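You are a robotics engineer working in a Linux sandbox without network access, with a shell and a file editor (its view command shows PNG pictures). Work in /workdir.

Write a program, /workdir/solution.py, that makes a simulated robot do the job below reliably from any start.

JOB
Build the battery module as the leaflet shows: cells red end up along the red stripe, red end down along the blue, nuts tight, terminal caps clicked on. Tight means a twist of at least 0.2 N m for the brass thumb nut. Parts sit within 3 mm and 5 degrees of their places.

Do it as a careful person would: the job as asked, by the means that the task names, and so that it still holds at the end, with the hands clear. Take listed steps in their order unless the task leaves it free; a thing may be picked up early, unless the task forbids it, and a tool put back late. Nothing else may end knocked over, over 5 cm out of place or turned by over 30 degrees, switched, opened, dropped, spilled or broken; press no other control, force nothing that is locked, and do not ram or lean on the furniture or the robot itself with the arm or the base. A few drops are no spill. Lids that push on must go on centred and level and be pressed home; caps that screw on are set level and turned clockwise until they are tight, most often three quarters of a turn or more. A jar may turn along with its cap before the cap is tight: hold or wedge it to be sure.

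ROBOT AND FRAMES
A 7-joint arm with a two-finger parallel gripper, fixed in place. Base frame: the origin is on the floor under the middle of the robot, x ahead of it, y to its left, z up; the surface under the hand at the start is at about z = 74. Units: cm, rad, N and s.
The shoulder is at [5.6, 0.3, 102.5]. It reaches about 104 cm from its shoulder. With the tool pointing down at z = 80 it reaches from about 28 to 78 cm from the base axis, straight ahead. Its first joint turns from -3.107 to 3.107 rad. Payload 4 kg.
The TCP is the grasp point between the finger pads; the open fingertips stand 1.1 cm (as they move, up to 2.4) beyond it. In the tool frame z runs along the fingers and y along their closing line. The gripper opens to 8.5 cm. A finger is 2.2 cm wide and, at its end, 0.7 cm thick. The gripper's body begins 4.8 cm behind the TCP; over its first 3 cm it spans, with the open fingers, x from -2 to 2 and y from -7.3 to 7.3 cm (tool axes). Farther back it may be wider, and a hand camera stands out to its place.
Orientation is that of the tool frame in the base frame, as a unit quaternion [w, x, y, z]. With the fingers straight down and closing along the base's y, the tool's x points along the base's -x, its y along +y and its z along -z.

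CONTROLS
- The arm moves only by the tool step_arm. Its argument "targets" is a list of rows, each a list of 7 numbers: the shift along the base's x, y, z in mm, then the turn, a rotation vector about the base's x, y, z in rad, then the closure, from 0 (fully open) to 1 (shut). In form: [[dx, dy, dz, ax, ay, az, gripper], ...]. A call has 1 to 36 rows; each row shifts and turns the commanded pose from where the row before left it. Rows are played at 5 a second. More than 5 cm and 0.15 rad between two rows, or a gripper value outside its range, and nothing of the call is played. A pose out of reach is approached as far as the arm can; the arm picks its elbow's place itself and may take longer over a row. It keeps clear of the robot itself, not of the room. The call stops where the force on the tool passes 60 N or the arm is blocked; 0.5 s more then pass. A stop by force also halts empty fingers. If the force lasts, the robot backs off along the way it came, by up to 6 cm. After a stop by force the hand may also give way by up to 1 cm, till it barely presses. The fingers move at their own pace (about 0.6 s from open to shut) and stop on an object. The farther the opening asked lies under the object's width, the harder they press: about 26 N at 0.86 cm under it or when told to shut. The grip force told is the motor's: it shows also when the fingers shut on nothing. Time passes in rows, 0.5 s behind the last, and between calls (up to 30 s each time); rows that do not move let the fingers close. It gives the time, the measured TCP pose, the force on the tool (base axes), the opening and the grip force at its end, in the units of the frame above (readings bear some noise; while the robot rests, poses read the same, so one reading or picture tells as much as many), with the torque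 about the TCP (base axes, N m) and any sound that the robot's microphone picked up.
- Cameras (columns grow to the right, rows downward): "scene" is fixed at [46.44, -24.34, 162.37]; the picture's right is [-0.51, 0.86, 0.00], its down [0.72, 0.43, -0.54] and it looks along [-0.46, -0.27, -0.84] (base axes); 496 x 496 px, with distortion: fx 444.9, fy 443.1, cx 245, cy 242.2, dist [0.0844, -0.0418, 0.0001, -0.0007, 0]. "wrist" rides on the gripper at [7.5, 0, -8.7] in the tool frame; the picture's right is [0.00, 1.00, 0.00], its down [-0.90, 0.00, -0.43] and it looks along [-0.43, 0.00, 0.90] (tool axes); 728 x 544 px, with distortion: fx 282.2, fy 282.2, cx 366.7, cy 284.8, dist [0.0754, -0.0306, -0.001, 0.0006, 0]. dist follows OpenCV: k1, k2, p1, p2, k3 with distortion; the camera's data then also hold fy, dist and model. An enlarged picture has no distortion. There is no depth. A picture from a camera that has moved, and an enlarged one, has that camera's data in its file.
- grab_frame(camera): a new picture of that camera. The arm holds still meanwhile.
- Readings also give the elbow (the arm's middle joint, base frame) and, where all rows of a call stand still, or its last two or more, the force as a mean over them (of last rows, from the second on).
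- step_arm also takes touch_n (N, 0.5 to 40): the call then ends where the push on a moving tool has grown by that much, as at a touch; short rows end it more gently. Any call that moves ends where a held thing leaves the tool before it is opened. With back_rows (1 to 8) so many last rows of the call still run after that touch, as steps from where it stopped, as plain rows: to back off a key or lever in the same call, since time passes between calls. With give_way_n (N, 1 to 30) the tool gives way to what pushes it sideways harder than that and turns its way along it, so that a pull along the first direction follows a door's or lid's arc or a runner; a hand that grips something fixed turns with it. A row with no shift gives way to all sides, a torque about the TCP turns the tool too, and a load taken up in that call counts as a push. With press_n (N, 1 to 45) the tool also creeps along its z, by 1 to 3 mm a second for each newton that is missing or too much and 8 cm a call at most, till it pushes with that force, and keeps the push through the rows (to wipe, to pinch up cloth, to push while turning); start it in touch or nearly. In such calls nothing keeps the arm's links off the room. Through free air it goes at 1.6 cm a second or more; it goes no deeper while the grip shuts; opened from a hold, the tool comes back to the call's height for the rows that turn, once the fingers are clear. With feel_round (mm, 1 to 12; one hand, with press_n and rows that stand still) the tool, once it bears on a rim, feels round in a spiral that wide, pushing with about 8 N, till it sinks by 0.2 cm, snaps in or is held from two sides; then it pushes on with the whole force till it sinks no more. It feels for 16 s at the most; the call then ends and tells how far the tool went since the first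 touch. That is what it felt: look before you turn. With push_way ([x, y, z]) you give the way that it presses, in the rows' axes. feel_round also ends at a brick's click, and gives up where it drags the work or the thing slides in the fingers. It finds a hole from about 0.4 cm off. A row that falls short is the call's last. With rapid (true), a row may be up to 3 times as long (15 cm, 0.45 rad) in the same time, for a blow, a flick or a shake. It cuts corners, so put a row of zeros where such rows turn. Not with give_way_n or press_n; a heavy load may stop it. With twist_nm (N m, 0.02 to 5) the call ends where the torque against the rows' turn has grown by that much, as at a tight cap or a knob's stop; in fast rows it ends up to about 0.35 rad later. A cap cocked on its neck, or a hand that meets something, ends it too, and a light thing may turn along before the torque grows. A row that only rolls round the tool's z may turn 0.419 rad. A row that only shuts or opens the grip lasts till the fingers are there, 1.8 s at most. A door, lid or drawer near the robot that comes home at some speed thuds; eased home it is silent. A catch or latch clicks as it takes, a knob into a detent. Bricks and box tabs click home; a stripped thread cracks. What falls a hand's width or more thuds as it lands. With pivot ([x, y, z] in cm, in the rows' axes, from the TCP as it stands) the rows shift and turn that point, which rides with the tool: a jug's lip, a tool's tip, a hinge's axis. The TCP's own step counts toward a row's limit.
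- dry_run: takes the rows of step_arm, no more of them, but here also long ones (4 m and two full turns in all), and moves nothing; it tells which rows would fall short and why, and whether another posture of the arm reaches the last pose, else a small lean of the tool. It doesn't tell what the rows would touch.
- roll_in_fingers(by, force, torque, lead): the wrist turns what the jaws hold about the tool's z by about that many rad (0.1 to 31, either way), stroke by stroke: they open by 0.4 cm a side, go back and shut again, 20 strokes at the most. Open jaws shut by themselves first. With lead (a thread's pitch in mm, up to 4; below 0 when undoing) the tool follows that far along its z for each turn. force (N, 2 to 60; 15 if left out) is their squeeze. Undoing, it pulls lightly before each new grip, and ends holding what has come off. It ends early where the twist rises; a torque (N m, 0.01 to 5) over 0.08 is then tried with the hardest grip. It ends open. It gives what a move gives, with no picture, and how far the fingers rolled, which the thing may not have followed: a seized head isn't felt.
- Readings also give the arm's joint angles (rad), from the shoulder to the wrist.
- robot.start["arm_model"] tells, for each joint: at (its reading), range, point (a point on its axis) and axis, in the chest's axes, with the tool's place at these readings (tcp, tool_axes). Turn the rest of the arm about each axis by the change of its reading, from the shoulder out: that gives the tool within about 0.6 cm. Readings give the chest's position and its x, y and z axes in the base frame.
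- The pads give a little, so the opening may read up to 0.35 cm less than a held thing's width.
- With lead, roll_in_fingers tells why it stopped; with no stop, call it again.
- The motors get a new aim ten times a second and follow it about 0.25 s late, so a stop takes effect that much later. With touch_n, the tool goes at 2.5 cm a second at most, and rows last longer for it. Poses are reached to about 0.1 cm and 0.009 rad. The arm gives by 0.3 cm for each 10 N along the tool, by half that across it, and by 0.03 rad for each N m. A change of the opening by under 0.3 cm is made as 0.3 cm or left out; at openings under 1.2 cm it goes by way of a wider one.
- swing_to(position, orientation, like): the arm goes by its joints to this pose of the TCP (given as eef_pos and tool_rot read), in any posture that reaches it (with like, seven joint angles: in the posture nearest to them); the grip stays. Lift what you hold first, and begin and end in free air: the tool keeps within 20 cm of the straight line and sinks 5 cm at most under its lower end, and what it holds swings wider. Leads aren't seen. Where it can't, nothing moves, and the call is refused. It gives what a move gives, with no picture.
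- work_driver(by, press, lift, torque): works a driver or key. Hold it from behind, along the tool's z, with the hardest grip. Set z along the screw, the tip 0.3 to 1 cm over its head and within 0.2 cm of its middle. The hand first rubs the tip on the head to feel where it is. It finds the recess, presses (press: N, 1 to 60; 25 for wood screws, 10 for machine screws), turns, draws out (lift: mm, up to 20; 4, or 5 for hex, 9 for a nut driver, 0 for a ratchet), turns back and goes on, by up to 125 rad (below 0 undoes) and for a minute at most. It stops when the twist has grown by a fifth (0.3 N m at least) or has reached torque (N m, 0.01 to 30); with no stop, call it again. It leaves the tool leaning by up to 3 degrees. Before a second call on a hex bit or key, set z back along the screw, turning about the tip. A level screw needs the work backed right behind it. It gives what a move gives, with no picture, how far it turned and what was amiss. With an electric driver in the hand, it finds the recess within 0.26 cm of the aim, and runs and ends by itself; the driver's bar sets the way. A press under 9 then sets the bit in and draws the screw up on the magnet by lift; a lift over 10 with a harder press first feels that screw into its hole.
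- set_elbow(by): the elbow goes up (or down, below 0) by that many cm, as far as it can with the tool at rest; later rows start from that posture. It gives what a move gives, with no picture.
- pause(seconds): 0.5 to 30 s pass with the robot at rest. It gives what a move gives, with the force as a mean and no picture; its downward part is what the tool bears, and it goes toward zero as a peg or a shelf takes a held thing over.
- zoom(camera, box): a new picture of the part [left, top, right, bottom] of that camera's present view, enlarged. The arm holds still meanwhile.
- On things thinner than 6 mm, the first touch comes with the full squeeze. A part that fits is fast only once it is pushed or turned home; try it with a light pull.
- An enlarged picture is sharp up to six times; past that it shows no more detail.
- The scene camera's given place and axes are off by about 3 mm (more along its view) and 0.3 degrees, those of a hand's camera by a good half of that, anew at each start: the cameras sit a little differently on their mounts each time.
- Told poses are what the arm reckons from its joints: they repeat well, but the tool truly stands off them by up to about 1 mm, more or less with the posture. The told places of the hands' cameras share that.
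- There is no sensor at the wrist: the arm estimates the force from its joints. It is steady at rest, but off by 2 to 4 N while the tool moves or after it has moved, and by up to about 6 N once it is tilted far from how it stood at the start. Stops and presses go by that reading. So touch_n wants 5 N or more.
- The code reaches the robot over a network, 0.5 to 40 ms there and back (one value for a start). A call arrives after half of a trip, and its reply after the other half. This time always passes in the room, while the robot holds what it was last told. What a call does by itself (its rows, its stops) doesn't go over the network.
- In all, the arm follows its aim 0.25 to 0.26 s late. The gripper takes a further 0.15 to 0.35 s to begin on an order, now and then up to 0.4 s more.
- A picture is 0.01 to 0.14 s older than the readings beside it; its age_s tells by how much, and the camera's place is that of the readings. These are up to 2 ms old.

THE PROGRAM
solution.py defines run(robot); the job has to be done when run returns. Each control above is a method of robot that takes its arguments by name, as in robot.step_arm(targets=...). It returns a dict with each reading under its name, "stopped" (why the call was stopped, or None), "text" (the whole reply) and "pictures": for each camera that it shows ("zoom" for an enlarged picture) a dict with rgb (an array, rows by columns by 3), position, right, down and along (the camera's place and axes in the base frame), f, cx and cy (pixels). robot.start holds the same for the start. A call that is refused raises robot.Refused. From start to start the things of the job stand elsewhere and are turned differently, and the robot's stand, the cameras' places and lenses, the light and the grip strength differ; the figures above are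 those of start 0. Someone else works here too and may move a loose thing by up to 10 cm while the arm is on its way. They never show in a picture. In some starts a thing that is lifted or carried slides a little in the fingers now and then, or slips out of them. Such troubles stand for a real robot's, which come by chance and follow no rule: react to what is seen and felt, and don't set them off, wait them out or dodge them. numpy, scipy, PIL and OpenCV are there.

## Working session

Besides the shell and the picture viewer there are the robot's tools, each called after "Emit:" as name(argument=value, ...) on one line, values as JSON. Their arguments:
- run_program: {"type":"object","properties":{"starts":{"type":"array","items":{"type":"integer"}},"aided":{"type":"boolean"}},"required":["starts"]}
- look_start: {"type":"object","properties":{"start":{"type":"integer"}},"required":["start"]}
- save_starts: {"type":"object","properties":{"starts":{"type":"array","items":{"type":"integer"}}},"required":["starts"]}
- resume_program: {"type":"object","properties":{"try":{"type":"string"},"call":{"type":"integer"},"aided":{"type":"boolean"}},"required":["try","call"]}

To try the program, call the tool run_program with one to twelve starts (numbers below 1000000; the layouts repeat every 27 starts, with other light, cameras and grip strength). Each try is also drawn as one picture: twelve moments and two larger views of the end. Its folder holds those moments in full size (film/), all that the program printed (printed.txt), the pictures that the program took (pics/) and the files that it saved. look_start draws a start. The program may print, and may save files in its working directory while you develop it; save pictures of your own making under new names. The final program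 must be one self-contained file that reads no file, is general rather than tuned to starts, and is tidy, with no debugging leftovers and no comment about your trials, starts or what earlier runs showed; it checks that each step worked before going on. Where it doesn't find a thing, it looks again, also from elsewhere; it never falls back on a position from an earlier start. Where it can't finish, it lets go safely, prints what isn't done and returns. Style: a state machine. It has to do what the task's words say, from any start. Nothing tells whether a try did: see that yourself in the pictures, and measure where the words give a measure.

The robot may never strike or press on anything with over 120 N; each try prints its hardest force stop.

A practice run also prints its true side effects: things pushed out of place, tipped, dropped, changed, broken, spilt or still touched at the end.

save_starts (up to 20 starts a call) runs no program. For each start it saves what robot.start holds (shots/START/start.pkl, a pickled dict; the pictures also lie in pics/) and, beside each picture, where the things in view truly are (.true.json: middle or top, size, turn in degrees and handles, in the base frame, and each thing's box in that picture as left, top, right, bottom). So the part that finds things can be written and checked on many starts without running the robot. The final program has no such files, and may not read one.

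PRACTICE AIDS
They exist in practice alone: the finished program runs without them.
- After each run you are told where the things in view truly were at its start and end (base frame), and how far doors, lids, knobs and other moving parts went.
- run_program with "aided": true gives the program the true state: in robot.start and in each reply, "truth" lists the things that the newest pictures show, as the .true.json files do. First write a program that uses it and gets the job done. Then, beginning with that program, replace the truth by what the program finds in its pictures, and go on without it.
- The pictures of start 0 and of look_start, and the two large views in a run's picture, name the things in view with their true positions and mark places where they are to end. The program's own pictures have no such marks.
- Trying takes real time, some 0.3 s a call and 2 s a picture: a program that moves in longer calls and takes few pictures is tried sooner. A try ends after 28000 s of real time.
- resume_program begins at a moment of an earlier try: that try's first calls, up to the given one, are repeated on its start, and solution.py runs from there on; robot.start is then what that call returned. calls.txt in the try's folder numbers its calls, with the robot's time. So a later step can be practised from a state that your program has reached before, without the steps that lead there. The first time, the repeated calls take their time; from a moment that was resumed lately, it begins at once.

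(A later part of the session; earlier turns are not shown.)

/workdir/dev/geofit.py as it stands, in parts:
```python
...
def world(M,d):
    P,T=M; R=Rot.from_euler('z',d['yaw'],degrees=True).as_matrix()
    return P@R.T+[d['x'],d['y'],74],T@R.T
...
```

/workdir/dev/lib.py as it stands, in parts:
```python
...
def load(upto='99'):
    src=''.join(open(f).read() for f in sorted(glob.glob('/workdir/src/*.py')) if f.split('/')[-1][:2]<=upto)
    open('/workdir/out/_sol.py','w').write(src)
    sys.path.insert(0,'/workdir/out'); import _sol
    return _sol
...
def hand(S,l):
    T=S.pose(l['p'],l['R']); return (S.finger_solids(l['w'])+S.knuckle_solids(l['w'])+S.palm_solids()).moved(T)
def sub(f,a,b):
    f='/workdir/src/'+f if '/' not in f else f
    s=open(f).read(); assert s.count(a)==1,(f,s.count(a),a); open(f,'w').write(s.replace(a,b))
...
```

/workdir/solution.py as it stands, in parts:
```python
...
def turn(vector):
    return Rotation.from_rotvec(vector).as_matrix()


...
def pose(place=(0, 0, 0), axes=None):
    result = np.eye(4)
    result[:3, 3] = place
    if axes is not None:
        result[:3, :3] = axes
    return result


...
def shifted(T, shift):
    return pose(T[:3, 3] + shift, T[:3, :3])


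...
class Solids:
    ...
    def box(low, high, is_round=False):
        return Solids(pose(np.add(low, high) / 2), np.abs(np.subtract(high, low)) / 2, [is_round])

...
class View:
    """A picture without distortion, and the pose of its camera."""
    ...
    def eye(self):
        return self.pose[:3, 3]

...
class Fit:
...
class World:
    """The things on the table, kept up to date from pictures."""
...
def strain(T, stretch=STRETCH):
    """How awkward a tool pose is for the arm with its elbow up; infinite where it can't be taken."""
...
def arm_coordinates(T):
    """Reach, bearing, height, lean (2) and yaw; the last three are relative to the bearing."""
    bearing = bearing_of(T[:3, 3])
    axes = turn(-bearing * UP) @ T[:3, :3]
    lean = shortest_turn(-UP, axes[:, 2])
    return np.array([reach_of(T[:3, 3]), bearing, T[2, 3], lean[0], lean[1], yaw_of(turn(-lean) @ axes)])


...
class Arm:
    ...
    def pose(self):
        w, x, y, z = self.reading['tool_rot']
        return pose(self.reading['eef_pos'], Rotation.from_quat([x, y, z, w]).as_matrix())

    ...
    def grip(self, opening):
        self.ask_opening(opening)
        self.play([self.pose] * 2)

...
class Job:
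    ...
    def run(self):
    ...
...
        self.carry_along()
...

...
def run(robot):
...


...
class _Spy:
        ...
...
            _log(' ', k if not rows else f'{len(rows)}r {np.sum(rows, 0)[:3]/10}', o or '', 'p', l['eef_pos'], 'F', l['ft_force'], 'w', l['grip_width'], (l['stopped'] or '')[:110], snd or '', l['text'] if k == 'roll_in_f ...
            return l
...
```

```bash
        sigma = np.array([slack, 0.05, slack, 0.01, 0.25 * slack, spin])
        fit = fit_edges(view, held.kind.shape, held.pose, sigma, pivot=carry(held.pose, self.plan.grip.centre), axes=tool[:3, :3])
        if fit.support < 0.4:
            raise Setback('the part was not seen in the fingers')
        held.pose, self.in_hand = fit.pose, inverse(tool) @ fit.pose

    def let_go(self, play):
        self.arm.grip(self.plan.grip.width + play)
        held, self.world.held = self.world.held, None
        return held

    def set_down(self):
        """Puts the held part down on the table."""
        goal, arm = self.plan.goal, self.arm
        self.travel(within_reach(shifted(goal, UP * 3.0) @ inverse(self.in_hand)))
        view = self.eye.wide()
        self.measure_held(view, 0.3)
        self.world.update(view)
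        if self.world.solids(but=[self.world.held]).gap(carry(goal, self.world.held.kind.shape.solids.skin(0.8))).min() < 0.5:
            raise Setback('the free place is taken')
        arm.follow(line(arm.pose, shifted(goal, UP * 0.7) @ inverse(self.in_hand)))
        arm.feel(shifted(goal, -UP * 0.1) @ inverse(self.in_hand), 6, pace=0.2)
        thing = self.let_go(1.0)
        thing.pose, thing.sharpness = goal, 0.0
        self.world.things.append(thing)
        self.rise(8.5)
        self.arm.grip(FULL_OPENING)
        self.look()
        return self.choose

    def rake(self):
        raise Setback('the clamp plate is out of reach')

    # ---- mounting it

    def seat_pose(self, rise=0.0, aside=0.0):
        return self.base.pose @ at(y=aside, z=rise) @ self.plan.goal

    def bring(self):
        """Carries the part over the module and looks at both."""
        self.travel(within_reach(self.seat_pose(SAFE_HEIGHT - 0.7 - self.step.place[2]) @ inverse(self.in_hand)))
        view = self.eye.wide()
        self.measure_held(view, 0.35)
        self.world.update(view)
        return self.align

    def align(self):
        """Brings the part to just above its seat, by pictures that show both."""
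        step, arm, base = self.step, self.arm, self.base
        rise = step.entry + 0.55
        aside = 0.2 * np.sign(step.place[1]) if step.name == 'cell' else 0.0
        high = max(rise, arm.pose[2, 3] - (self.seat_pose() @ inverse(self.in_hand))[2, 3])
        arm.follow(line(arm.pose, within_reach(self.seat_pose(high, aside) @ inverse(self.in_hand))))
        if arm.feel(self.seat_pose(rise, aside) @ inverse(self.in_hand), 9):
            raise Setback('the part met something above its seat')
        for _ in range(4):
            self.carry_along()
            held = self.world.held
            target = carry(base.pose, circle(*step.place[:2], step.place[2] + step.entry, 3.0, 8))
            view = self.eye.close_up(np.vstack(held.solids.hulls(0.6) + [target]))
            self.measure_held(view, 0.12)
            fit = fit_edges(view, self.world.shape_of(base), base.pose, np.array([0.08, 0.08, 0.04, 0.001, 0.001, 0.005]),
                            self.world.solids(but=[base]))
            if fit.support > 0.4:
                base.pose = fit.pose
            corners = np.vstack(held.kind.shape.solids.hulls())
            miss = carry(self.seat_pose(rise), corners) - carry(held.pose, corners)
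            arm.settle(self.seat_pose(rise) @ inverse(self.in_hand))
            if np.linalg.norm(miss[:, :2], axis=1).max() < 0.12 + abs(aside):
                return self.screw if step.name == 'nut' else self.insert
        raise Setback('the part could not be lined up')

    def height_left(self):
        self.carry_along()
        return self.world.held.pose[2, 3] - self.seat_pose()[2, 3]

    def insert(self):
        """Lowers the part into its seat."""
        force = 25 if 'cap' in self.step.name else 10
        self.arm.feel(shifted(self.arm.pose, -UP * (self.height_left() + 0.02 * force)), force, pace=0.2)
        if self.height_left() > 0.2:
            self.arm.follow(line(self.arm.pose, shifted(self.arm.pose, UP * (self.step.entry + 0.55 - self.height_left()))))
            self.setbacks += 1
            if self.setbacks > MOST_SETBACKS:
                raise Setback('the part does not go in')
            return self.align
        return self.release

    def screw(self):
        """Sets the nut on its post and turns it until it is tight."""
        arm = self.arm
        arm.feel(shifted(arm.pose, -UP * (self.height_left() - 0.6)), 6, pace=0.1)
        for _ in range(4):
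            arm.reading = self.robot.roll_in_fingers(by=31, force=15, torque=NUT_TWIST, lead=1.0)
            if arm.reading['stopped']:
                break
        return self.release

    def release(self):
        thing = self.let_go(0.55)
        thing.pose = self.plan.goal
        self.world.mounted.append(thing)
        self.rise(SAFE_HEIGHT + 1.5)
        self.arm.grip(FULL_OPENING)
        return self.verify

    def verify(self):
        """Checks in a picture that the part sits in its place."""
        view = self.look()
        part = self.world.mounted.pop()
        seat = self.base.pose @ part.pose
        fit = fit_edges(view, part.kind.shape, seat, np.array([0.1, 0.1, 0.2, 0.01, 0.01, 0.01]), self.world.solids())
        if fit.support < 0.4 or distance(fit.pose[:3, 3], seat[:3, 3]) > 0.4:
            raise Setback(f'the {self.step.label} is not in its place')
        self.world.mounted.append(part)
        self.steps.pop(0)
        self.setbacks = 0
        return self.choose

    # ---- troubles and the end

    def recover(self):
        """Gets the hand clear and looks at the table anew."""
        if self.world.held and self.arm.opening < self.plan.grip.width - 0.5:
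            self.world.held = None
        if self.world.held:
            raise Setback('still holding')
        self.rise()
        self.arm.grip(FULL_OPENING)
        self.look()
        return self.survey if self.steps is None else self.choose

    def give_up(self):
        print('Not done: ' + (', '.join(step.label for step in self.steps) if self.steps else 'the whole module'))

    def finish(self):
        self.rise(20)
        print('The module is built.')


def run(robot):
    Job(robot).run()
E
cd /workdir && python - <<'E'
import sys; sys.path.insert(0,'dev')
from lib import *
sub('10_core.py',"import itertools\n","import functools\nimport itertools\n")
sub('10_core.py',"WRIST_EYE = np.array([7.5, 0.0, -8.7])\n","")
sub('30_vision.py','''def calibrate(views, fits):
    """The wrist camera's offset from its told place, and the pose of the thing seen in all views."""
    start = fits[0].pose
    sigma = np.array([0.25, 0.25, 0.25, 0.004, 0.004, 0.004, 5, 5, 0.5, 0.002, 0.002, 1])
''','''def calibrate(views, fits, table):
    """The wrist camera's offset from its told place, and the pose of the standing thing that all views show."""
    start = at(*fits[0].pose[:2, 3], table, yaw_of(fits[0].pose))
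    sigma = np.array([0.25, 0.25, 0.25, 0.004, 0.004, 0.004, 5, 5, 0.02, 0.002, 0.002, 1])
''')
sub('40_world.py','''    def measure(self, view, thing, slack, blockers):
        """Fits a thing near its pose; a bar is tried either way round."""
        starts = [thing.pose] + ([thing.pose @ at(yaw=np.pi)] if thing.name == 'bar' else [])''','''    def measure(self, view, thing, slack, blockers, either_way=True):
        """Fits a thing near its pose; a bar is tried either way round."""
        starts = [thing.pose] + ([thing.pose @ at(yaw=np.pi)] if thing.name == 'bar' and either_way else [])''')
sub('40_world.py','''        self.held = None

''','''        self.held = None
        self.grid = lattice(np.arange(-80, 95), np.arange(-85, 86), NOMINAL_TABLE).reshape(171, 175, 3)
        self.bare = np.zeros(self.grid.shape[:2], bool)     # where the table's own top has been seen

''')
sub('40_world.py','''    def candidates(self''','''    def note_bare_table(self, view):
        pixels = view.project(self.grid)
        seen = view.lookup(view.clear & ~view.cover(self.solids(), 0.8), pixels)
        seen &= np.linalg.norm(self.grid[..., :2] - view.eye[:2], axis=2) < 1.3 * (view.eye[2] - self.table)
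        self.bare[seen] = view.lookup(cv2.dilate(view.colours['table'], np.ones((3, 3))), pixels)[seen] > 0.4

    def bare_spots(self, but):
        """x, y and the radius of bare table round it, for places all over the table."""
        bare = self.bare | (but.solids.gap(self.grid, 3.0) < 2.0)
        room = cv2.distanceTransform(bare.astype(np.uint8), cv2.DIST_L2, 5)
        return np.c_[self.grid[room > 2][:, :2], room[room > 2]]

    def candidates(self''')
s=open('src/40_world.py').read().rstrip('\n')+"\n        self.note_bare_table(view)\n"; open('src/40_world.py','w').write(s)
sub('dev/lib.py',"""    def measure(self,view,thing,slack,bl):
        f=m(self,view,thing,slack,bl)""","""    def measure(self,view,thing,slack,bl,**k):
        f=m(self,view,thing,slack,bl,**k)""")
sub('20_shapes.py',"(UPRIGHT, RED_END_DOWN), 0.0, 0.9)","(UPRIGHT, RED_END_DOWN, on_side(0.9)), 0.0, 0.9)")
E
cat > dev/tail.py <<'E'


# ======== development logging (not part of the final program)
import pickle as _pk, time as _time, traceback as _tb, builtins as _bi
_LOG = open('log.txt', 'w'); _J = [None]
np.set_printoptions(precision=3, suppress=True, linewidth=200)
def _log(*a):
    j = _J[0]
    _bi.print(f"[{j.robot._n} {j.arm.reading['time_s']:.0f}s]" if j else '', *a, file=_LOG, flush=True)
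def print(*a):
    _log('PRINT', *a); _bi.print(f"[{_J[0].robot._n}]", *[str(x)[:150] for x in a])
_NAME = {id(k.shape): n for n, k in KINDS.items()}
_fit_edges = fit_edges; _QUIET = [0]
def _draw(view, items):
    im = np.ascontiguousarray(view.rgb.astype(np.uint8))
    for label, shape, T, bl in items:
        e, _ = edges_in_sight(view, shape, T, bl)
        uv = view.project(carry(T, e[:, :3]))
        for u, v in uv: cv2.circle(im, (int(round(u*16)), int(round(v*16))), 9, (255, 0, 255), -1, cv2.LINE_AA, 4)
        if len(uv) and label: cv2.putText(im, label, (int(uv[:, 0].min()), int(uv[:, 1].min())-2), 0, 0.35, (255, 255, 0), 1, cv2.LINE_AA)
    cv2.imwrite(f'v{view.n:04d}.jpg', im[..., ::-1], [1, 88])
def fit_edges(view, shape, start, sigma, blockers=Solids(), **k):
    f = _fit_edges(view, shape, start, sigma, blockers, **k)
    if not _QUIET[0]:
        ax = k.get('axes', np.eye(3)); piv = k.get('pivot', start[:3, 3]); D = f.pose @ inverse(start)
        _log('   fit', view.n, _NAME.get(id(shape), 'module'), f'sup {f.support:.2f} sh {f.share:.2f} d', (carry(D, piv)-piv) @ ax, 'r', turn_vector(D[:3, :3]) @ ax, 'at', f.pose[:3, 3])
        view.items.append(('', shape, f.pose, blockers)); _draw(view, view.items)
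    return f
def _wrap_eye(name):
    g = getattr(Eye, name)
    def w(self, *a):
        v = g(self, *a); v.n = self.robot._n; v.items = []
        j = _J[0]
        _pk.dump(dict(n=v.n, tool=self.arm.pose, w=self.arm.opening, corr=self.correction, in_hand=j.in_hand, table=j.world.table, held=j.world.held and j.world.held.name,
                      things=[(t.name, t.pose, t.merit, t.warmth, t.sharpness) for t in j.world.things], mounted=[(t.name, t.pose) for t in j.world.mounted]), _STATE); _STATE.flush()
        return v
    setattr(Eye, name, w)
_STATE = open('state.pkl', 'wb')
_wrap_eye('wide'); _wrap_eye('close_up')
_update = World.update
def _upd(self, view):
    before = {id(t): (t.name, t.middle) for t in self.things}; t0 = _time.process_time()
    _QUIET[0] += 1
    try: _update(self, view)
    finally: _QUIET[0] -= 1
    now = [(t.name, t.middle) for t in self.things]
    gone = [f'{n}{p[:2].round(1)}' for n, p in before.values() if not any(m == n and distance(p, q) < 1 for m, q in now)]
    new = [f'{n}{p[:2].round(1)}' for n, p in now if not any(m == n and distance(p, q) < 1 for m, q in before.values())]
    _log('   update', view.n, f'{_time.process_time()-t0:.1f}s', 'gone', gone, 'new', new, 'missing', {n: self.missing(n) for n in KINDS if self.missing(n)})
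    view.items += [(t.name + ('v' if t.pose[2, 2] < -.7 else '' if t.pose[2, 2] > .7 else '-'), self.shape_of(t), t.pose, self.solids(but=[t])) for t in self.things]; _draw(view, view.items)
World.update = _upd
class _Spy:
    def __init__(s, r): s.__dict__['r'] = r
    def __getattr__(s, k):
        a = getattr(s.r, k)
        if k not in ('step_arm', 'roll_in_fingers', 'swing_to', 'pause'): return a
        def f(**kw):
            l = a(**kw); rows = kw.get('targets'); o = {x: y for x, y in kw.items() if x not in ('targets', 'position', 'orientation', 'like')}
            snd = [x for x in l['text'].split('\n') if any(w in x.lower() for w in ('sound', 'click', 'thud', 'hear', 'crack'))]
            _log(' ', k if not rows else f'{len(rows)}r {np.sum(rows, 0)[:3]/10}', o or '', 'p', l['eef_pos'], 'F', l['ft_force'], 'w', l['grip_width'], (l['stopped'] or '')[:110], snd or '', l['text'] if k == 'roll_in_fingers' or 'feel_round' in kw else '')
            return l
        return f
def _wrap_state(name):
    g = getattr(Job, name)
    def w(self):
        _log('STATE', name, self.steps[0].label if self.steps else '')
        if name in SNAP: _pk.dump(_snapshot(self, name), open(f'snap{self.robot._n:04d}.pkl', 'wb'))
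        return g(self)
    w.__name__ = name; setattr(Job, name, w)
SNAP = ('choose',)
def _snapshot(j, name):
    T = lambda t: dict(t.__dict__)
    return dict(state=name, n=j.robot._n, things=[T(t) for t in j.world.things], mounted=[T(t) for t in j.world.mounted], table=j.world.table, bare=np.packbits(j.world.bare),
                corr=j.eye.correction, mount=j.eye.mount, lens={k: v for k, v in j.eye.lens.items() if k != 'rgb'}, bearing=j.bearing, left=[s.label for s in j.steps], row=[s.place[0] for s in j.steps if s.name == 'cell'], closure=j.arm.closure)
for _n in STATES: _wrap_state(_n)
def run(robot):
    if RESUME:
        s = _pk.loads(RESUME); j = Job.__new__(Job); j.robot = _Spy(robot); j.arm = Arm(j.robot); j.arm.closure = s['closure']
        if 'eef_pos' not in robot.start: j.arm.reading = robot.pause(seconds=0.5)
        j.eye = Eye.__new__(Eye); j.eye.__dict__.update(robot=j.robot, arm=j.arm, lens=dict(s['lens'], rgb=np.zeros((544, 728, 3))), mount=s['mount'], correction=s['corr'])
        j.world = w = World(); j.planner = Planner(w); w.table = s['table']; w.bare = np.unpackbits(s['bare'])[:w.bare.size].reshape(w.bare.shape) > 0
        w.things = [Thing(**t) for t in s['things']]; w.mounted = [Thing(**t) for t in s['mounted']]
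        j.bearing = s['bearing']; j.reset(); j.steps = [x for x in leaflet_steps(w.one('base').pose) if x.label in s['left']]
        j.survey = getattr(j, s['state'])
    else: j = Job(_Spy(robot))
    _J[0] = j
    try: j.run()
    except Exception: _log(_tb.format_exc()); _bi.print(_tb.format_exc()[-900:])
    _log('END')
E
cat > dev/build.py <<'E'
"""build.py [final] | [resume SNAPFILE]"""
import glob,sys,re
src=''.join(open(f).read() for f in sorted(glob.glob('/workdir/src/*.py')))
if sys.argv[1:2]!=['final']:
    job=src[src.index('class Job'):]
    states=sorted(set(re.findall(r'return self\.(\w+)\b(?![(.\[])',job)+re.findall(r'(?:else|=) self\.(\w+)\b(?![(.\[])',job))&set(re.findall(r'\n    def (\w+)\(self\)',job))-set(re.findall(r'@property\n    def (\w+)',job)))
    res=repr(open(sys.argv[2],'rb').read()) if sys.argv[1:2]==['resume'] else None
    src+=f'\n\nSTATES = {states}\nRESUME = {res}\n'+open('/workdir/dev/tail.py').read()
compile(src,'s','exec'); open('/workdir/solution.py','w').write(src); print(len(src.split('\n')),'lines')
E
python - <<'E'
import sys; sys.path.insert(0,'/workdir/dev')
from lib import *
sub('70_job.py','''        self.steps = None
        self.plan = None
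''','''        self.reset()

    def reset(self):
        self.steps = None
        self.plan = None
''')
E
python dev/build.py; grep -n "^STATES" solution.py
cat > dev/t_plan.py <<'E'
import sys; sys.path.insert(0,'/workdir/dev')
from lib import *
S=load()
np.set_printoptions(precision=2,suppress=True)
for s in sys.argv[1:]:
    L=pickle.load(open(f'/workdir/runs/008_start{s}/log.pkl','rb'))
    j=S.Job.__new__(S.Job); j.world=W=S.World(); j.planner=P=S.Planner(W)
    for i in (1,3): W.update(S.View(L[i]['pic'],hand=hand(S,L[i])))
    b=W.one('base'); t=time.time()
    if not P.site_ok(b.pose):
        g,goal,h=P.new_site(b); print('  move base',goal[:3,3]-b.pose[:3,3],round(S.yaw_of(goal)-S.yaw_of(b.pose),2),h,round(g.cost,2),round(time.time()-t,1)); b.pose=goal
    j.steps=S.leaflet_steps(b.pose); o=[]
    while j.steps:
        t=time.time(); p=j.best_plan()
        if p is None: o.append(f'{j.step.label}:NONE'); j.steps.pop(0); continue
        o.append(f"{p.thing.name}{'' if p.mounts else '>'}:{p.cost:.1f}/{np.degrees(np.arccos(-p.grip.tool[2,2])):.0f}/{time.time()-t:.1f}s")
        p.thing.pose=p.goal
        if p.mounts: W.things.remove(p.thing); W.mounted.append(p.thing); j.steps.pop(0)
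        if len(o)>30: break
    print(s,' '.join(o))
E
python dev/t_plan.py 0 2 3 7 9 10
```

```text
2067 lines
1976:STATES = ['align', 'bring', 'calibrate', 'choose', 'finish', 'give_up', 'insert', 'move_base', 'rake', 'recover', 'release', 'screw', 'set_down', 'survey', 'take', 'verify']
  move base [3.05 2.95 0.  ] 0.0 0.0 0.1 1.5
0 cooler:1.0/0/0.0s cell:1.5/0/0.5s cell:1.9/6/0.3s cell:2.1/6/0.2s cell>:5.5/35/0.0s cell>:7.0/55/0.0s cell:1.3/0/0.2s cell:1.3/0/0.6s cell:1.7/0/0.8s cell:2.4/6/0.5s cell:2.1/6/0.2s frame:1.2/7/0.1s bar:1.4/0/0.2s bar:1.5/0/0.2s clamp:2.5/11/0.0s nut:1.6/0/0.7s nut>:6.1/6/1.1s nut:1.4/nan/0.1s red cap:1.0/0/0.1s black cap:1.0/0/0.2s
  move base [0.79 9.57 0.  ] 0.4 0.0 0.11 1.3
2 cooler:0.9/0/0.0s cell:1.3/0/0.7s cell:1.5/0/0.5s cell:1.6/0/0.3s cell>:5.5/35/0.1s cell>:5.6/55/0.0s cell:1.2/0/0.2s cell:1.3/0/0.8s cell:1.6/0/0.9s cell:1.7/0/0.5s cell:1.6/0/0.2s frame:1.8/6/0.1s bar:1.2/0/0.1s bar:1.2/0/0.1s clamp plate:NONE nut:0.8/0/0.3s nut:0.9/0/0.2s red cap:1.3/6/0.1s black cap:1.7/6/0.5s
3 cooler:2.7/6/0.1s cell:1.5/0/0.5s cell:2.8/11/0.4s cell:2.8/11/0.2s cell>:5.6/35/0.0s cell>:5.7/55/0.0s cell:1.3/0/0.2s cell:1.5/0/0.6s cell:1.8/0/0.7s cell:3.2/11/0.5s cell:2.5/11/0.2s frame:1.1/0/0.1s bar:1.2/0/0.2s bar:1.2/0/0.2s clamp:5.4/28/0.0s nut:1.4/0/0.3s nut:1.4/0/0.2s red cap:1.2/0/0.4s black cap:1.6/6/0.7s
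7 cooler:2.5/11/0.1s cell:1.2/0/0.6s cell:1.4/0/0.4s cell:1.5/0/0.2s cell>:5.5/35/0.2s cell>:5.6/55/0.0s cell:1.2/0/0.1s cell:1.3/0/0.7s cell:1.6/0/0.8s cell:1.6/0/0.5s cell:1.6/0/0.2s frame:1.2/8/0.1s bar:1.5/0/0.2s bar:1.5/0/0.2s clamp:2.9/19/0.0s nut:1.6/0/0.7s nut:2.9/0/0.6s red cap:1.0/0/0.2s black cap:0.9/0/0.1s
9 cooler:1.5/0/0.0s cell:1.2/0/0.6s cell:1.3/0/0.4s cell:1.5/0/0.2s cell>:5.6/35/0.1s cell>:5.8/55/0.0s cell:1.2/0/0.2s cell:1.2/0/0.6s cell:1.6/0/0.8s cell:1.7/0/0.5s cell:1.6/0/0.2s frame:1.1/0/0.1s bar:1.4/0/0.3s bar:1.8/0/0.2s clamp:3.5/19/0.1s nut:1.5/0/0.4s nut:1.4/0/0.1s red cap:0.9/0/0.1s black cap:0.9/0/0.1s
  move base [-4.    6.34  0.  ] -0.4 0.0 0.44 1.1
10 cooler:2.3/19/0.0s cell:1.3/0/0.5s cell:1.5/0/0.4s cell:2.0/6/0.2s cell>:5.6/35/0.1s cell>:5.7/55/0.0s cell:1.2/0/0.2s cell:1.3/0/0.6s cell:1.7/0/0.7s cell:1.6/0/0.4s cell:2.1/6/0.2s frame:1.6/8/0.1s bar:1.5/0/0.2s bar:1.2/0/0.1s clamp plate:NONE nut:0.8/0/0.2s nut:0.7/0/0.1s red cap:1.0/0/0.1s black cap:1.8/6/0.7s/workdir/dev/t_plan.py:16: RuntimeWarning: invalid value encountered in arccos
  o.append(f"{p.thing.name}{'' if p.mounts else '>'}:{p.cost:.1f}/{np.degrees(np.arccos(-p.grip.tool[2,2])):.0f}/{time.time()-t:.1f}s")
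```

Emit:
run_program(starts=[9,7,0])

```text
start 9: the program ran to its end; ended at 7 s after 2 calls; force stops 0; side effects: none; picture: runs/009_start9/film.png
truly, at the start (base frame, cm): module base middle [0.2, -62.3, 79.0], turned 144.0 degrees; cooling plate middle [23.9, -67.1, 75.3], turned -6.0 degrees; upper cell frame middle [-27.2, -53.1, 75.6], turned 130.0 degrees; clamp plate middle [-21.6, -70.4, 75.6], turned -177.0 degrees; round battery cell middle [26.4, -54.2, 77.6], turned -180.0 degrees; round battery cell middle [19.6, -43.3, 77.2], turned -55.0 degrees; round battery cell middle [19.2, -54.3, 77.6], turned -180.0 degrees; round battery cell middle [-0.6, -40.0, 77.2], turned -83.0 degrees; round battery cell middle [26.4, -59.0, 77.6], turned -180.0 degrees; round battery cell middle [22.8, -59.0, 77.6], turned -180.0 degrees; round battery cell middle [19.2, -59.1, 77.6], turned -180.0 degrees; round battery cell middle [15.6, -59.1, 77.6], turned -180.0 degrees; nickel bus bar middle [5.6, -34.7, 75.3], turned -17.0 degrees; copper bus bar middle [-1.9, -49.7, 75.3], turned 178.0 degrees; red terminal cap middle [-14.9, -33.3, 74.8], turned -73.0 degrees; black terminal cap middle [-28.9, -41.4, 74.8], turned -74.0 degrees
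truly, at the end (base frame, cm): module base middle [0.2, -62.3, 79.0], turned 144.0 degrees; cooling plate middle [23.9, -67.1, 75.3], turned -6.0 degrees; upper cell frame middle [-27.2, -53.1, 75.6], turned 130.0 degrees; clamp plate middle [-21.6, -70.4, 75.6], turned -177.0 degrees; round battery cell middle [26.4, -54.2, 77.6], turned -180.0 degrees; round battery cell middle [19.6, -43.3, 77.2], turned -55.0 degrees; round battery cell middle [19.2, -54.3, 77.6], turned -180.0 degrees; round battery cell middle [-0.6, -40.0, 77.2], turned -83.0 degrees; round battery cell middle [26.4, -59.0, 77.6], turned -180.0 degrees; round battery cell middle [22.8, -59.0, 77.6], turned -180.0 degrees; round battery cell middle [19.2, -59.1, 77.6], turned -180.0 degrees; round battery cell middle [15.6, -59.1, 77.6], turned -180.0 degrees; nickel bus bar middle [5.6, -34.7, 75.3], turned -17.0 degrees; copper bus bar middle [-1.9, -49.7, 75.3], turned 178.0 degrees; red terminal cap middle [-14.9, -33.3, 74.8], turned -73.0 degrees; black terminal cap middle [-28.9, -41.4, 74.8], turned -74.0 degrees
   ~~~~~^^
  File "solution.py", line 1597, in run
    state = state()
  File "solution.py", line 2045, in w
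    return g(self)
  File "solution.py", line 1662, in survey
    self.search(lambda: not any(self.world.missing(name) for name in KINDS), most=4)
    ~~~~~~~~~~~^^^^^^^^^^^^^^^^^^^^^^^^^^^^^^^^^^^^^^^^^^^^^^^^^^^^^^^^^^^^^^^^^^^^^
  File "solution.py", line 1645, in search
    self.travel(viewpoint)
    ~~~~~~~~~~~^^^^^^^^^^^
  File "solution.py", line 1623, in travel
    self.arm.follow(self.planner.way(self.arm.pose, goal, opening, load))
                    ~~~~~~~~~~~~~~~~^^^^^^^^^^^^^^^^^^^^^^^^^^^^^^^^^^^^
  File "solution.py", line 1513, in way
    for height, inward in [(0, 0)] * short + [(8.3, 0), (SAFE_HEIGHT, 0), (SAFE_HEIGHT, 8), (15, 8), (15, 16), (28, 20)]:
                          ~~~~~~~~~^~~~~~~
TypeError: can't multiply sequence by non-int of type 'numpy.bool'

start 7: the program ran to its end; ended at 9 s after 2 calls; force stops 0; side effects: none; picture: runs/009_start7/film.png
truly, at the start (base frame, cm): module base middle [65.3, -14.7, 79.0], turned -161.0 degrees; cooling plate middle [54.9, 7.7, 75.3], turned 89.0 degrees; upper cell frame middle [59.8, -40.8, 76.6], turned 55.0 degrees; clamp plate middle [72.1, -36.3, 75.6], turned -86.0 degrees; round battery cell middle [64.5, 22.2, 77.6], turned -114.0 degrees; round battery cell middle [63.0, 18.9, 77.6], turned -114.0 degrees; round battery cell middle [61.5, 15.6, 77.6], turned -114.0 degrees; round battery cell middle [50.2, 10.7, 77.2], turned 38.0 degrees; round battery cell middle [68.8, 20.2, 77.6], turned -114.0 degrees; round battery cell middle [67.4, 16.9, 77.6], turned -114.0 degrees; round battery cell middle [65.9, 13.6, 77.6], turned -114.0 degrees; round battery cell middle [64.4, 10.3, 77.6], turned -114.0 degrees; nickel bus bar middle [43.0, -44.1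, 75.3], turned 47.0 degrees; copper bus bar middle [44.2, -5.1, 75.3], turned -67.0 degrees; red terminal cap middle [60.8, -26.7, 74.8], turned -97.0 degrees; black terminal cap middle [41.2, -13.5, 74.8], turned 153.0 degrees
truly, at the end (base frame, cm): module base middle [65.3, -14.7, 79.0], turned -161.0 degrees; cooling plate middle [54.9, 7.7, 75.3], turned 89.0 degrees; upper cell frame middle [59.8, -40.8, 76.6], turned 55.0 degrees; clamp plate middle [72.1, -36.3, 75.6], turned -86.0 degrees; round battery cell middle [64.5, 22.2, 77.6], turned -114.0 degrees; round battery cell middle [63.0, 18.9, 77.6], turned -114.0 degrees; round battery cell middle [61.5, 15.6, 77.6], turned -114.0 degrees; round battery cell middle [50.2, 10.7, 77.2], turned 38.0 degrees; round battery cell middle [68.8, 20.2, 77.6], turned -114.0 degrees; round battery cell middle [67.4, 16.9, 77.6], turned -114.0 degrees; round battery cell middle [65.9, 13.6, 77.6], turned -114.0 degrees; round battery cell middle [64.4, 10.3, 77.6], turned -114.0 degrees; nickel bus bar middle [43.0, -44.1, 75.3], turned 47.0 degrees; copper bus bar middle [44.2, -5.1, 75.3], turned -67.0 degrees; red terminal cap middle [60.8, -26.7, 74.8], turned -97.0 degrees; black terminal cap middle [41.2, -13.5, 74.8], turned 153.0 degrees
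   ~~~~~^^
  File "solution.py", line 1597, in run
    state = state()
  File "solution.py", line 2045, in w
    return g(self)
  File "solution.py", line 1662, in survey
    self.search(lambda: not any(self.world.missing(name) for name in KINDS), most=4)
    ~~~~~~~~~~~^^^^^^^^^^^^^^^^^^^^^^^^^^^^^^^^^^^^^^^^^^^^^^^^^^^^^^^^^^^^^^^^^^^^^
  File "solution.py", line 1645, in search
    self.travel(viewpoint)
    ~~~~~~~~~~~^^^^^^^^^^^
  File "solution.py", line 1623, in travel
    self.arm.follow(self.planner.way(self.arm.pose, goal, opening, load))
                    ~~~~~~~~~~~~~~~~^^^^^^^^^^^^^^^^^^^^^^^^^^^^^^^^^^^^
  File "solution.py", line 1513, in way
    for height, inward in [(0, 0)] * short + [(8.3, 0), (SAFE_HEIGHT, 0), (SAFE_HEIGHT, 8), (15, 8), (15, 16), (28, 20)]:
                          ~~~~~~~~~^~~~~~~
TypeError: can't multiply sequence by non-int of type 'numpy.bool'

start 0: the program ran to its end; ended at 4 s after 2 calls; force stops 0; side effects: none; picture: runs/009_start0/film.png
truly, at the start (base frame, cm): module base middle [4.5, -67.5, 79.0], turned 171.0 degrees; cooling plate middle [6.6, -32.9, 75.3], turned 136.0 degrees; upper cell frame middle [-28.4, -57.6, 76.6], turned 14.0 degrees; clamp plate middle [-22.8, -67.8, 75.6], turned -170.0 degrees; round battery cell middle [32.5, -59.8, 77.6], turned -163.0 degrees; round battery cell middle [29.1, -60.8, 77.6], turned -163.0 degrees; round battery cell middle [25.7, -61.9, 77.6], turned -163.0 degrees; round battery cell middle [20.0, -48.4, 77.2], turned -67.0 degrees; round battery cell middle [33.9, -64.4, 77.6], turned -163.0 degrees; round battery cell middle [30.5, -65.4, 77.6], turned -163.0 degrees; round battery cell middle [27.0, -66.5, 77.6], turned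 -163.0 degrees; round battery cell middle [23.6, -67.5, 77.6], turned -163.0 degrees; nickel bus bar middle [-1.5, -41.9, 75.3], turned 6.0 degrees; copper bus bar middle [-12.9, -54.7, 75.3], turned -89.0 degrees; red terminal cap middle [-15.7, -29.3, 74.8], turned 151.0 degrees; black terminal cap middle [7.9, -51.7, 74.8], turned 145.0 degrees
truly, at the end (base frame, cm): module base middle [4.5, -67.5, 79.0], turned 171.0 degrees; cooling plate middle [6.6, -32.9, 75.3], turned 136.0 degrees; upper cell frame middle [-28.4, -57.6, 76.6], turned 14.0 degrees; clamp plate middle [-22.8, -67.8, 75.6], turned -170.0 degrees; round battery cell middle [32.5, -59.8, 77.6], turned -163.0 degrees; round battery cell middle [29.1, -60.8, 77.6], turned -163.0 degrees; round battery cell middle [25.7, -61.9, 77.6], turned -163.0 degrees; round battery cell middle [20.0, -48.4, 77.2], turned -67.0 degrees; round battery cell middle [33.9, -64.4, 77.6], turned -163.0 degrees; round battery cell middle [30.5, -65.4, 77.6], turned -163.0 degrees; round battery cell middle [27.0, -66.5, 77.6], turned -163.0 degrees; round battery cell middle [23.6, -67.5, 77.6], turned -163.0 degrees; nickel bus bar middle [-1.5, -41.9, 75.3], turned 6.0 degrees; copper bus bar middle [-12.9, -54.7, 75.3], turned -89.0 degrees; red terminal cap middle [-15.7, -29.3, 74.8], turned 151.0 degrees; black terminal cap middle [7.9, -51.7, 74.8], turned 145.0 degrees
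   ~~~~~^^
  File "solution.py", line 1597, in run
    state = state()
  File "solution.py", line 2045, in w
    return g(self)
  File "solution.py", line 1662, in survey
    self.search(lambda: not any(self.world.missing(name) for name in KINDS), most=4)
    ~~~~~~~~~~~^^^^^^^^^^^^^^^^^^^^^^^^^^^^^^^^^^^^^^^^^^^^^^^^^^^^^^^^^^^^^^^^^^^^^
  File "solution.py", line 1645, in search
    self.travel(viewpoint)
    ~~~~~~~~~~~^^^^^^^^^^^
  File "solution.py", line 1623, in travel
    self.arm.follow(self.planner.way(self.arm.pose, goal, opening, load))
                    ~~~~~~~~~~~~~~~~^^^^^^^^^^^^^^^^^^^^^^^^^^^^^^^^^^^^
  File "solution.py", line 1513, in way
    for height, inward in [(0, 0)] * short + [(8.3, 0), (SAFE_HEIGHT, 0), (SAFE_HEIGHT, 8), (15, 8), (15, 16), (28, 20)]:
                          ~~~~~~~~~^~~~~~~
TypeError: can't multiply sequence by non-int of type 'numpy.bool'
```

```bash
cd /workdir && python - <<'E'
import sys; sys.path.insert(0,'/workdir/dev')
from lib import *
sub('60_plan.py',"[(0, 0)] * short +","[(0, 0)] * int(short) +")
E
cat > dev/mock.py <<'E'
"""logic-only mock: exact motion, perception patched"""
import sys,os; sys.path.insert(0,'/workdir/dev')
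from lib import *
import subprocess; subprocess.run(['python','/workdir/dev/build.py'],stdout=subprocess.DEVNULL)
os.makedirs('/tmp/mock',exist_ok=True); os.chdir('/tmp/mock'); sys.path.insert(0,'/workdir')
import solution as S
from scipy.spatial.transform import Rotation as Rot
s=sys.argv[1]
L=pickle.load(open(f'/workdir/runs/008_start{s}/log.pkl','rb'))
class R:
    class Refused(Exception): pass
    def __init__(r):
        r.start=pickle.load(open(f'/workdir/shots/{s}/start.pkl','rb')); r._n=0; r.t=0; r.w=8.52
        w,x,y,z=r.start['tool_rot']; r.T=S.pose(r.start['eef_pos'],Rot.from_quat([x,y,z,w]).as_matrix()); r.k=0; r.rows=0
    def read(r,stop=None,text=''):
        r._n+=1; q=Rot.from_matrix(r.T[:3,:3]).as_quat()
        return dict(time_s=round(r.t,1),eef_pos=r.T[:3,3].round(2).tolist(),tool_rot=[q[3],*q[:3]],ft_force=[0,0,0],moment=[0,0,0],grip_width=r.w,finger_force=0,stopped=stop,text=text)
    def step_arm(r,targets,**k):
        assert 1<=len(targets)<=36
        for row in targets:
            assert np.linalg.norm(row[:3])<=50 and np.linalg.norm(row[3:6])<=.15 and 0<=row[6]<=1,row
            r.T=S.pose(r.T[:3,3]+np.array(row[:3])/10,S.turn(row[3:6])@r.T[:3,:3]); r.t+=.2
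            if not np.isfinite(S.strain(r.T,73)) and r._n>2: print('  unreachable',r._n,S.arm_coordinates(r.T).round(2))
        j=S._J[0]; w=8.52*(1-targets[-1][6]); r.t+=.5
        g=j.plan.grip.width if j.plan else 6.2
        r.w=round(max(w,g-.1) if abs(w-(g-1))<.01 else w,2)
        return r.read(text='click' if k.get('touch_n',0)>20 else '')
    def swing_to(r,position,orientation,like):
        w,x,y,z=orientation; r.T=S.pose(position,Rot.from_quat([x,y,z,w]).as_matrix()); return r.read()
    def pause(r,seconds): return r.read()
    def roll_in_fingers(r,**k):
        j=S._J[0]; r.T=S.shifted(r.T,-S.UP*j.height_left()); r.w+=.8; return r.read('the twist rose','twist tight')
    def grab_frame(r,camera): 
        r._n+=1; return dict(pictures={camera:L[1]['pic']})
    def zoom(r,camera,box):
        assert 0<=box[0]<box[2]<=728 and 0<=box[1]<box[3]<=544,box
        r._n+=1; return dict(pictures={'zoom':L[2]['pic']})
def update(W,view):
    if not W.things and not W.mounted:
        for i in (1,3): S._update(W,S.View(L[i]['pic'],hand=hand(S,L[i])))
        S._fit_edges=lambda view,shape,start,*a,**k:S.Fit(start,.9,.9)
S._QUIET[0]=1; S.World.update=update; S.World.confirm0=S.World.confirm
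S.World.confirm=lambda W,v,t: True if S._J[0].world.things and S._fit_edges.__name__=='<lambda>' else W.confirm0(v,t)
S.calibrate=lambda v,f,t:(np.eye(4),f[0].pose)
r=R(); t=time.time(); S.run(r); print(s,'calls',r._n,'sim',round(r.t),'cpu',round(time.time()-t))
E
for s in 9 0 10; do python dev/mock.py $s 2>&1 | tail -8 | cut -c1-200; done
```

```text
[363] The module is built.
9 calls 363 sim 436 cpu 14
[388] The module is built.
0 calls 388 sim 486 cpu 21
[291] Setback in rake: the clamp plate is out of reach
[293] Setback in rake: the clamp plate is out of reach
[295] Setback in rake: the clamp plate is out of reach
[297] Setback in rake: the clamp plate is out of reach
[299] Setback in rake: the clamp plate is out of reach
[301] Setback in rake: the clamp plate is out of reach
[301] Not done: clamp plate, first nut, second nut, red cap, black cap
10 calls 301 sim 373 cpu 16
```

```bash
cd /workdir; ls; wc -l src/*.py dev/*.py
```

```text
dev
out
pics
runs
shots
solution.py
src
start0
tools
   211 src/10_core.py
   305 src/20_shapes.py
   314 src/30_vision.py
   238 src/40_world.py
   185 src/50_arm.py
   267 src/60_plan.py
   453 src/70_job.py
    38 dev/basic.py
     9 dev/build.py
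    76 dev/geofit.py
    37 dev/lib.py
    45 dev/mock.py
    27 dev/t_cal.py
    15 dev/t_col.py
    20 dev/t_plan.py
    24 dev/t_survey.py
    18 dev/t_wb.py
    89 dev/tail.py
  2371 total
```

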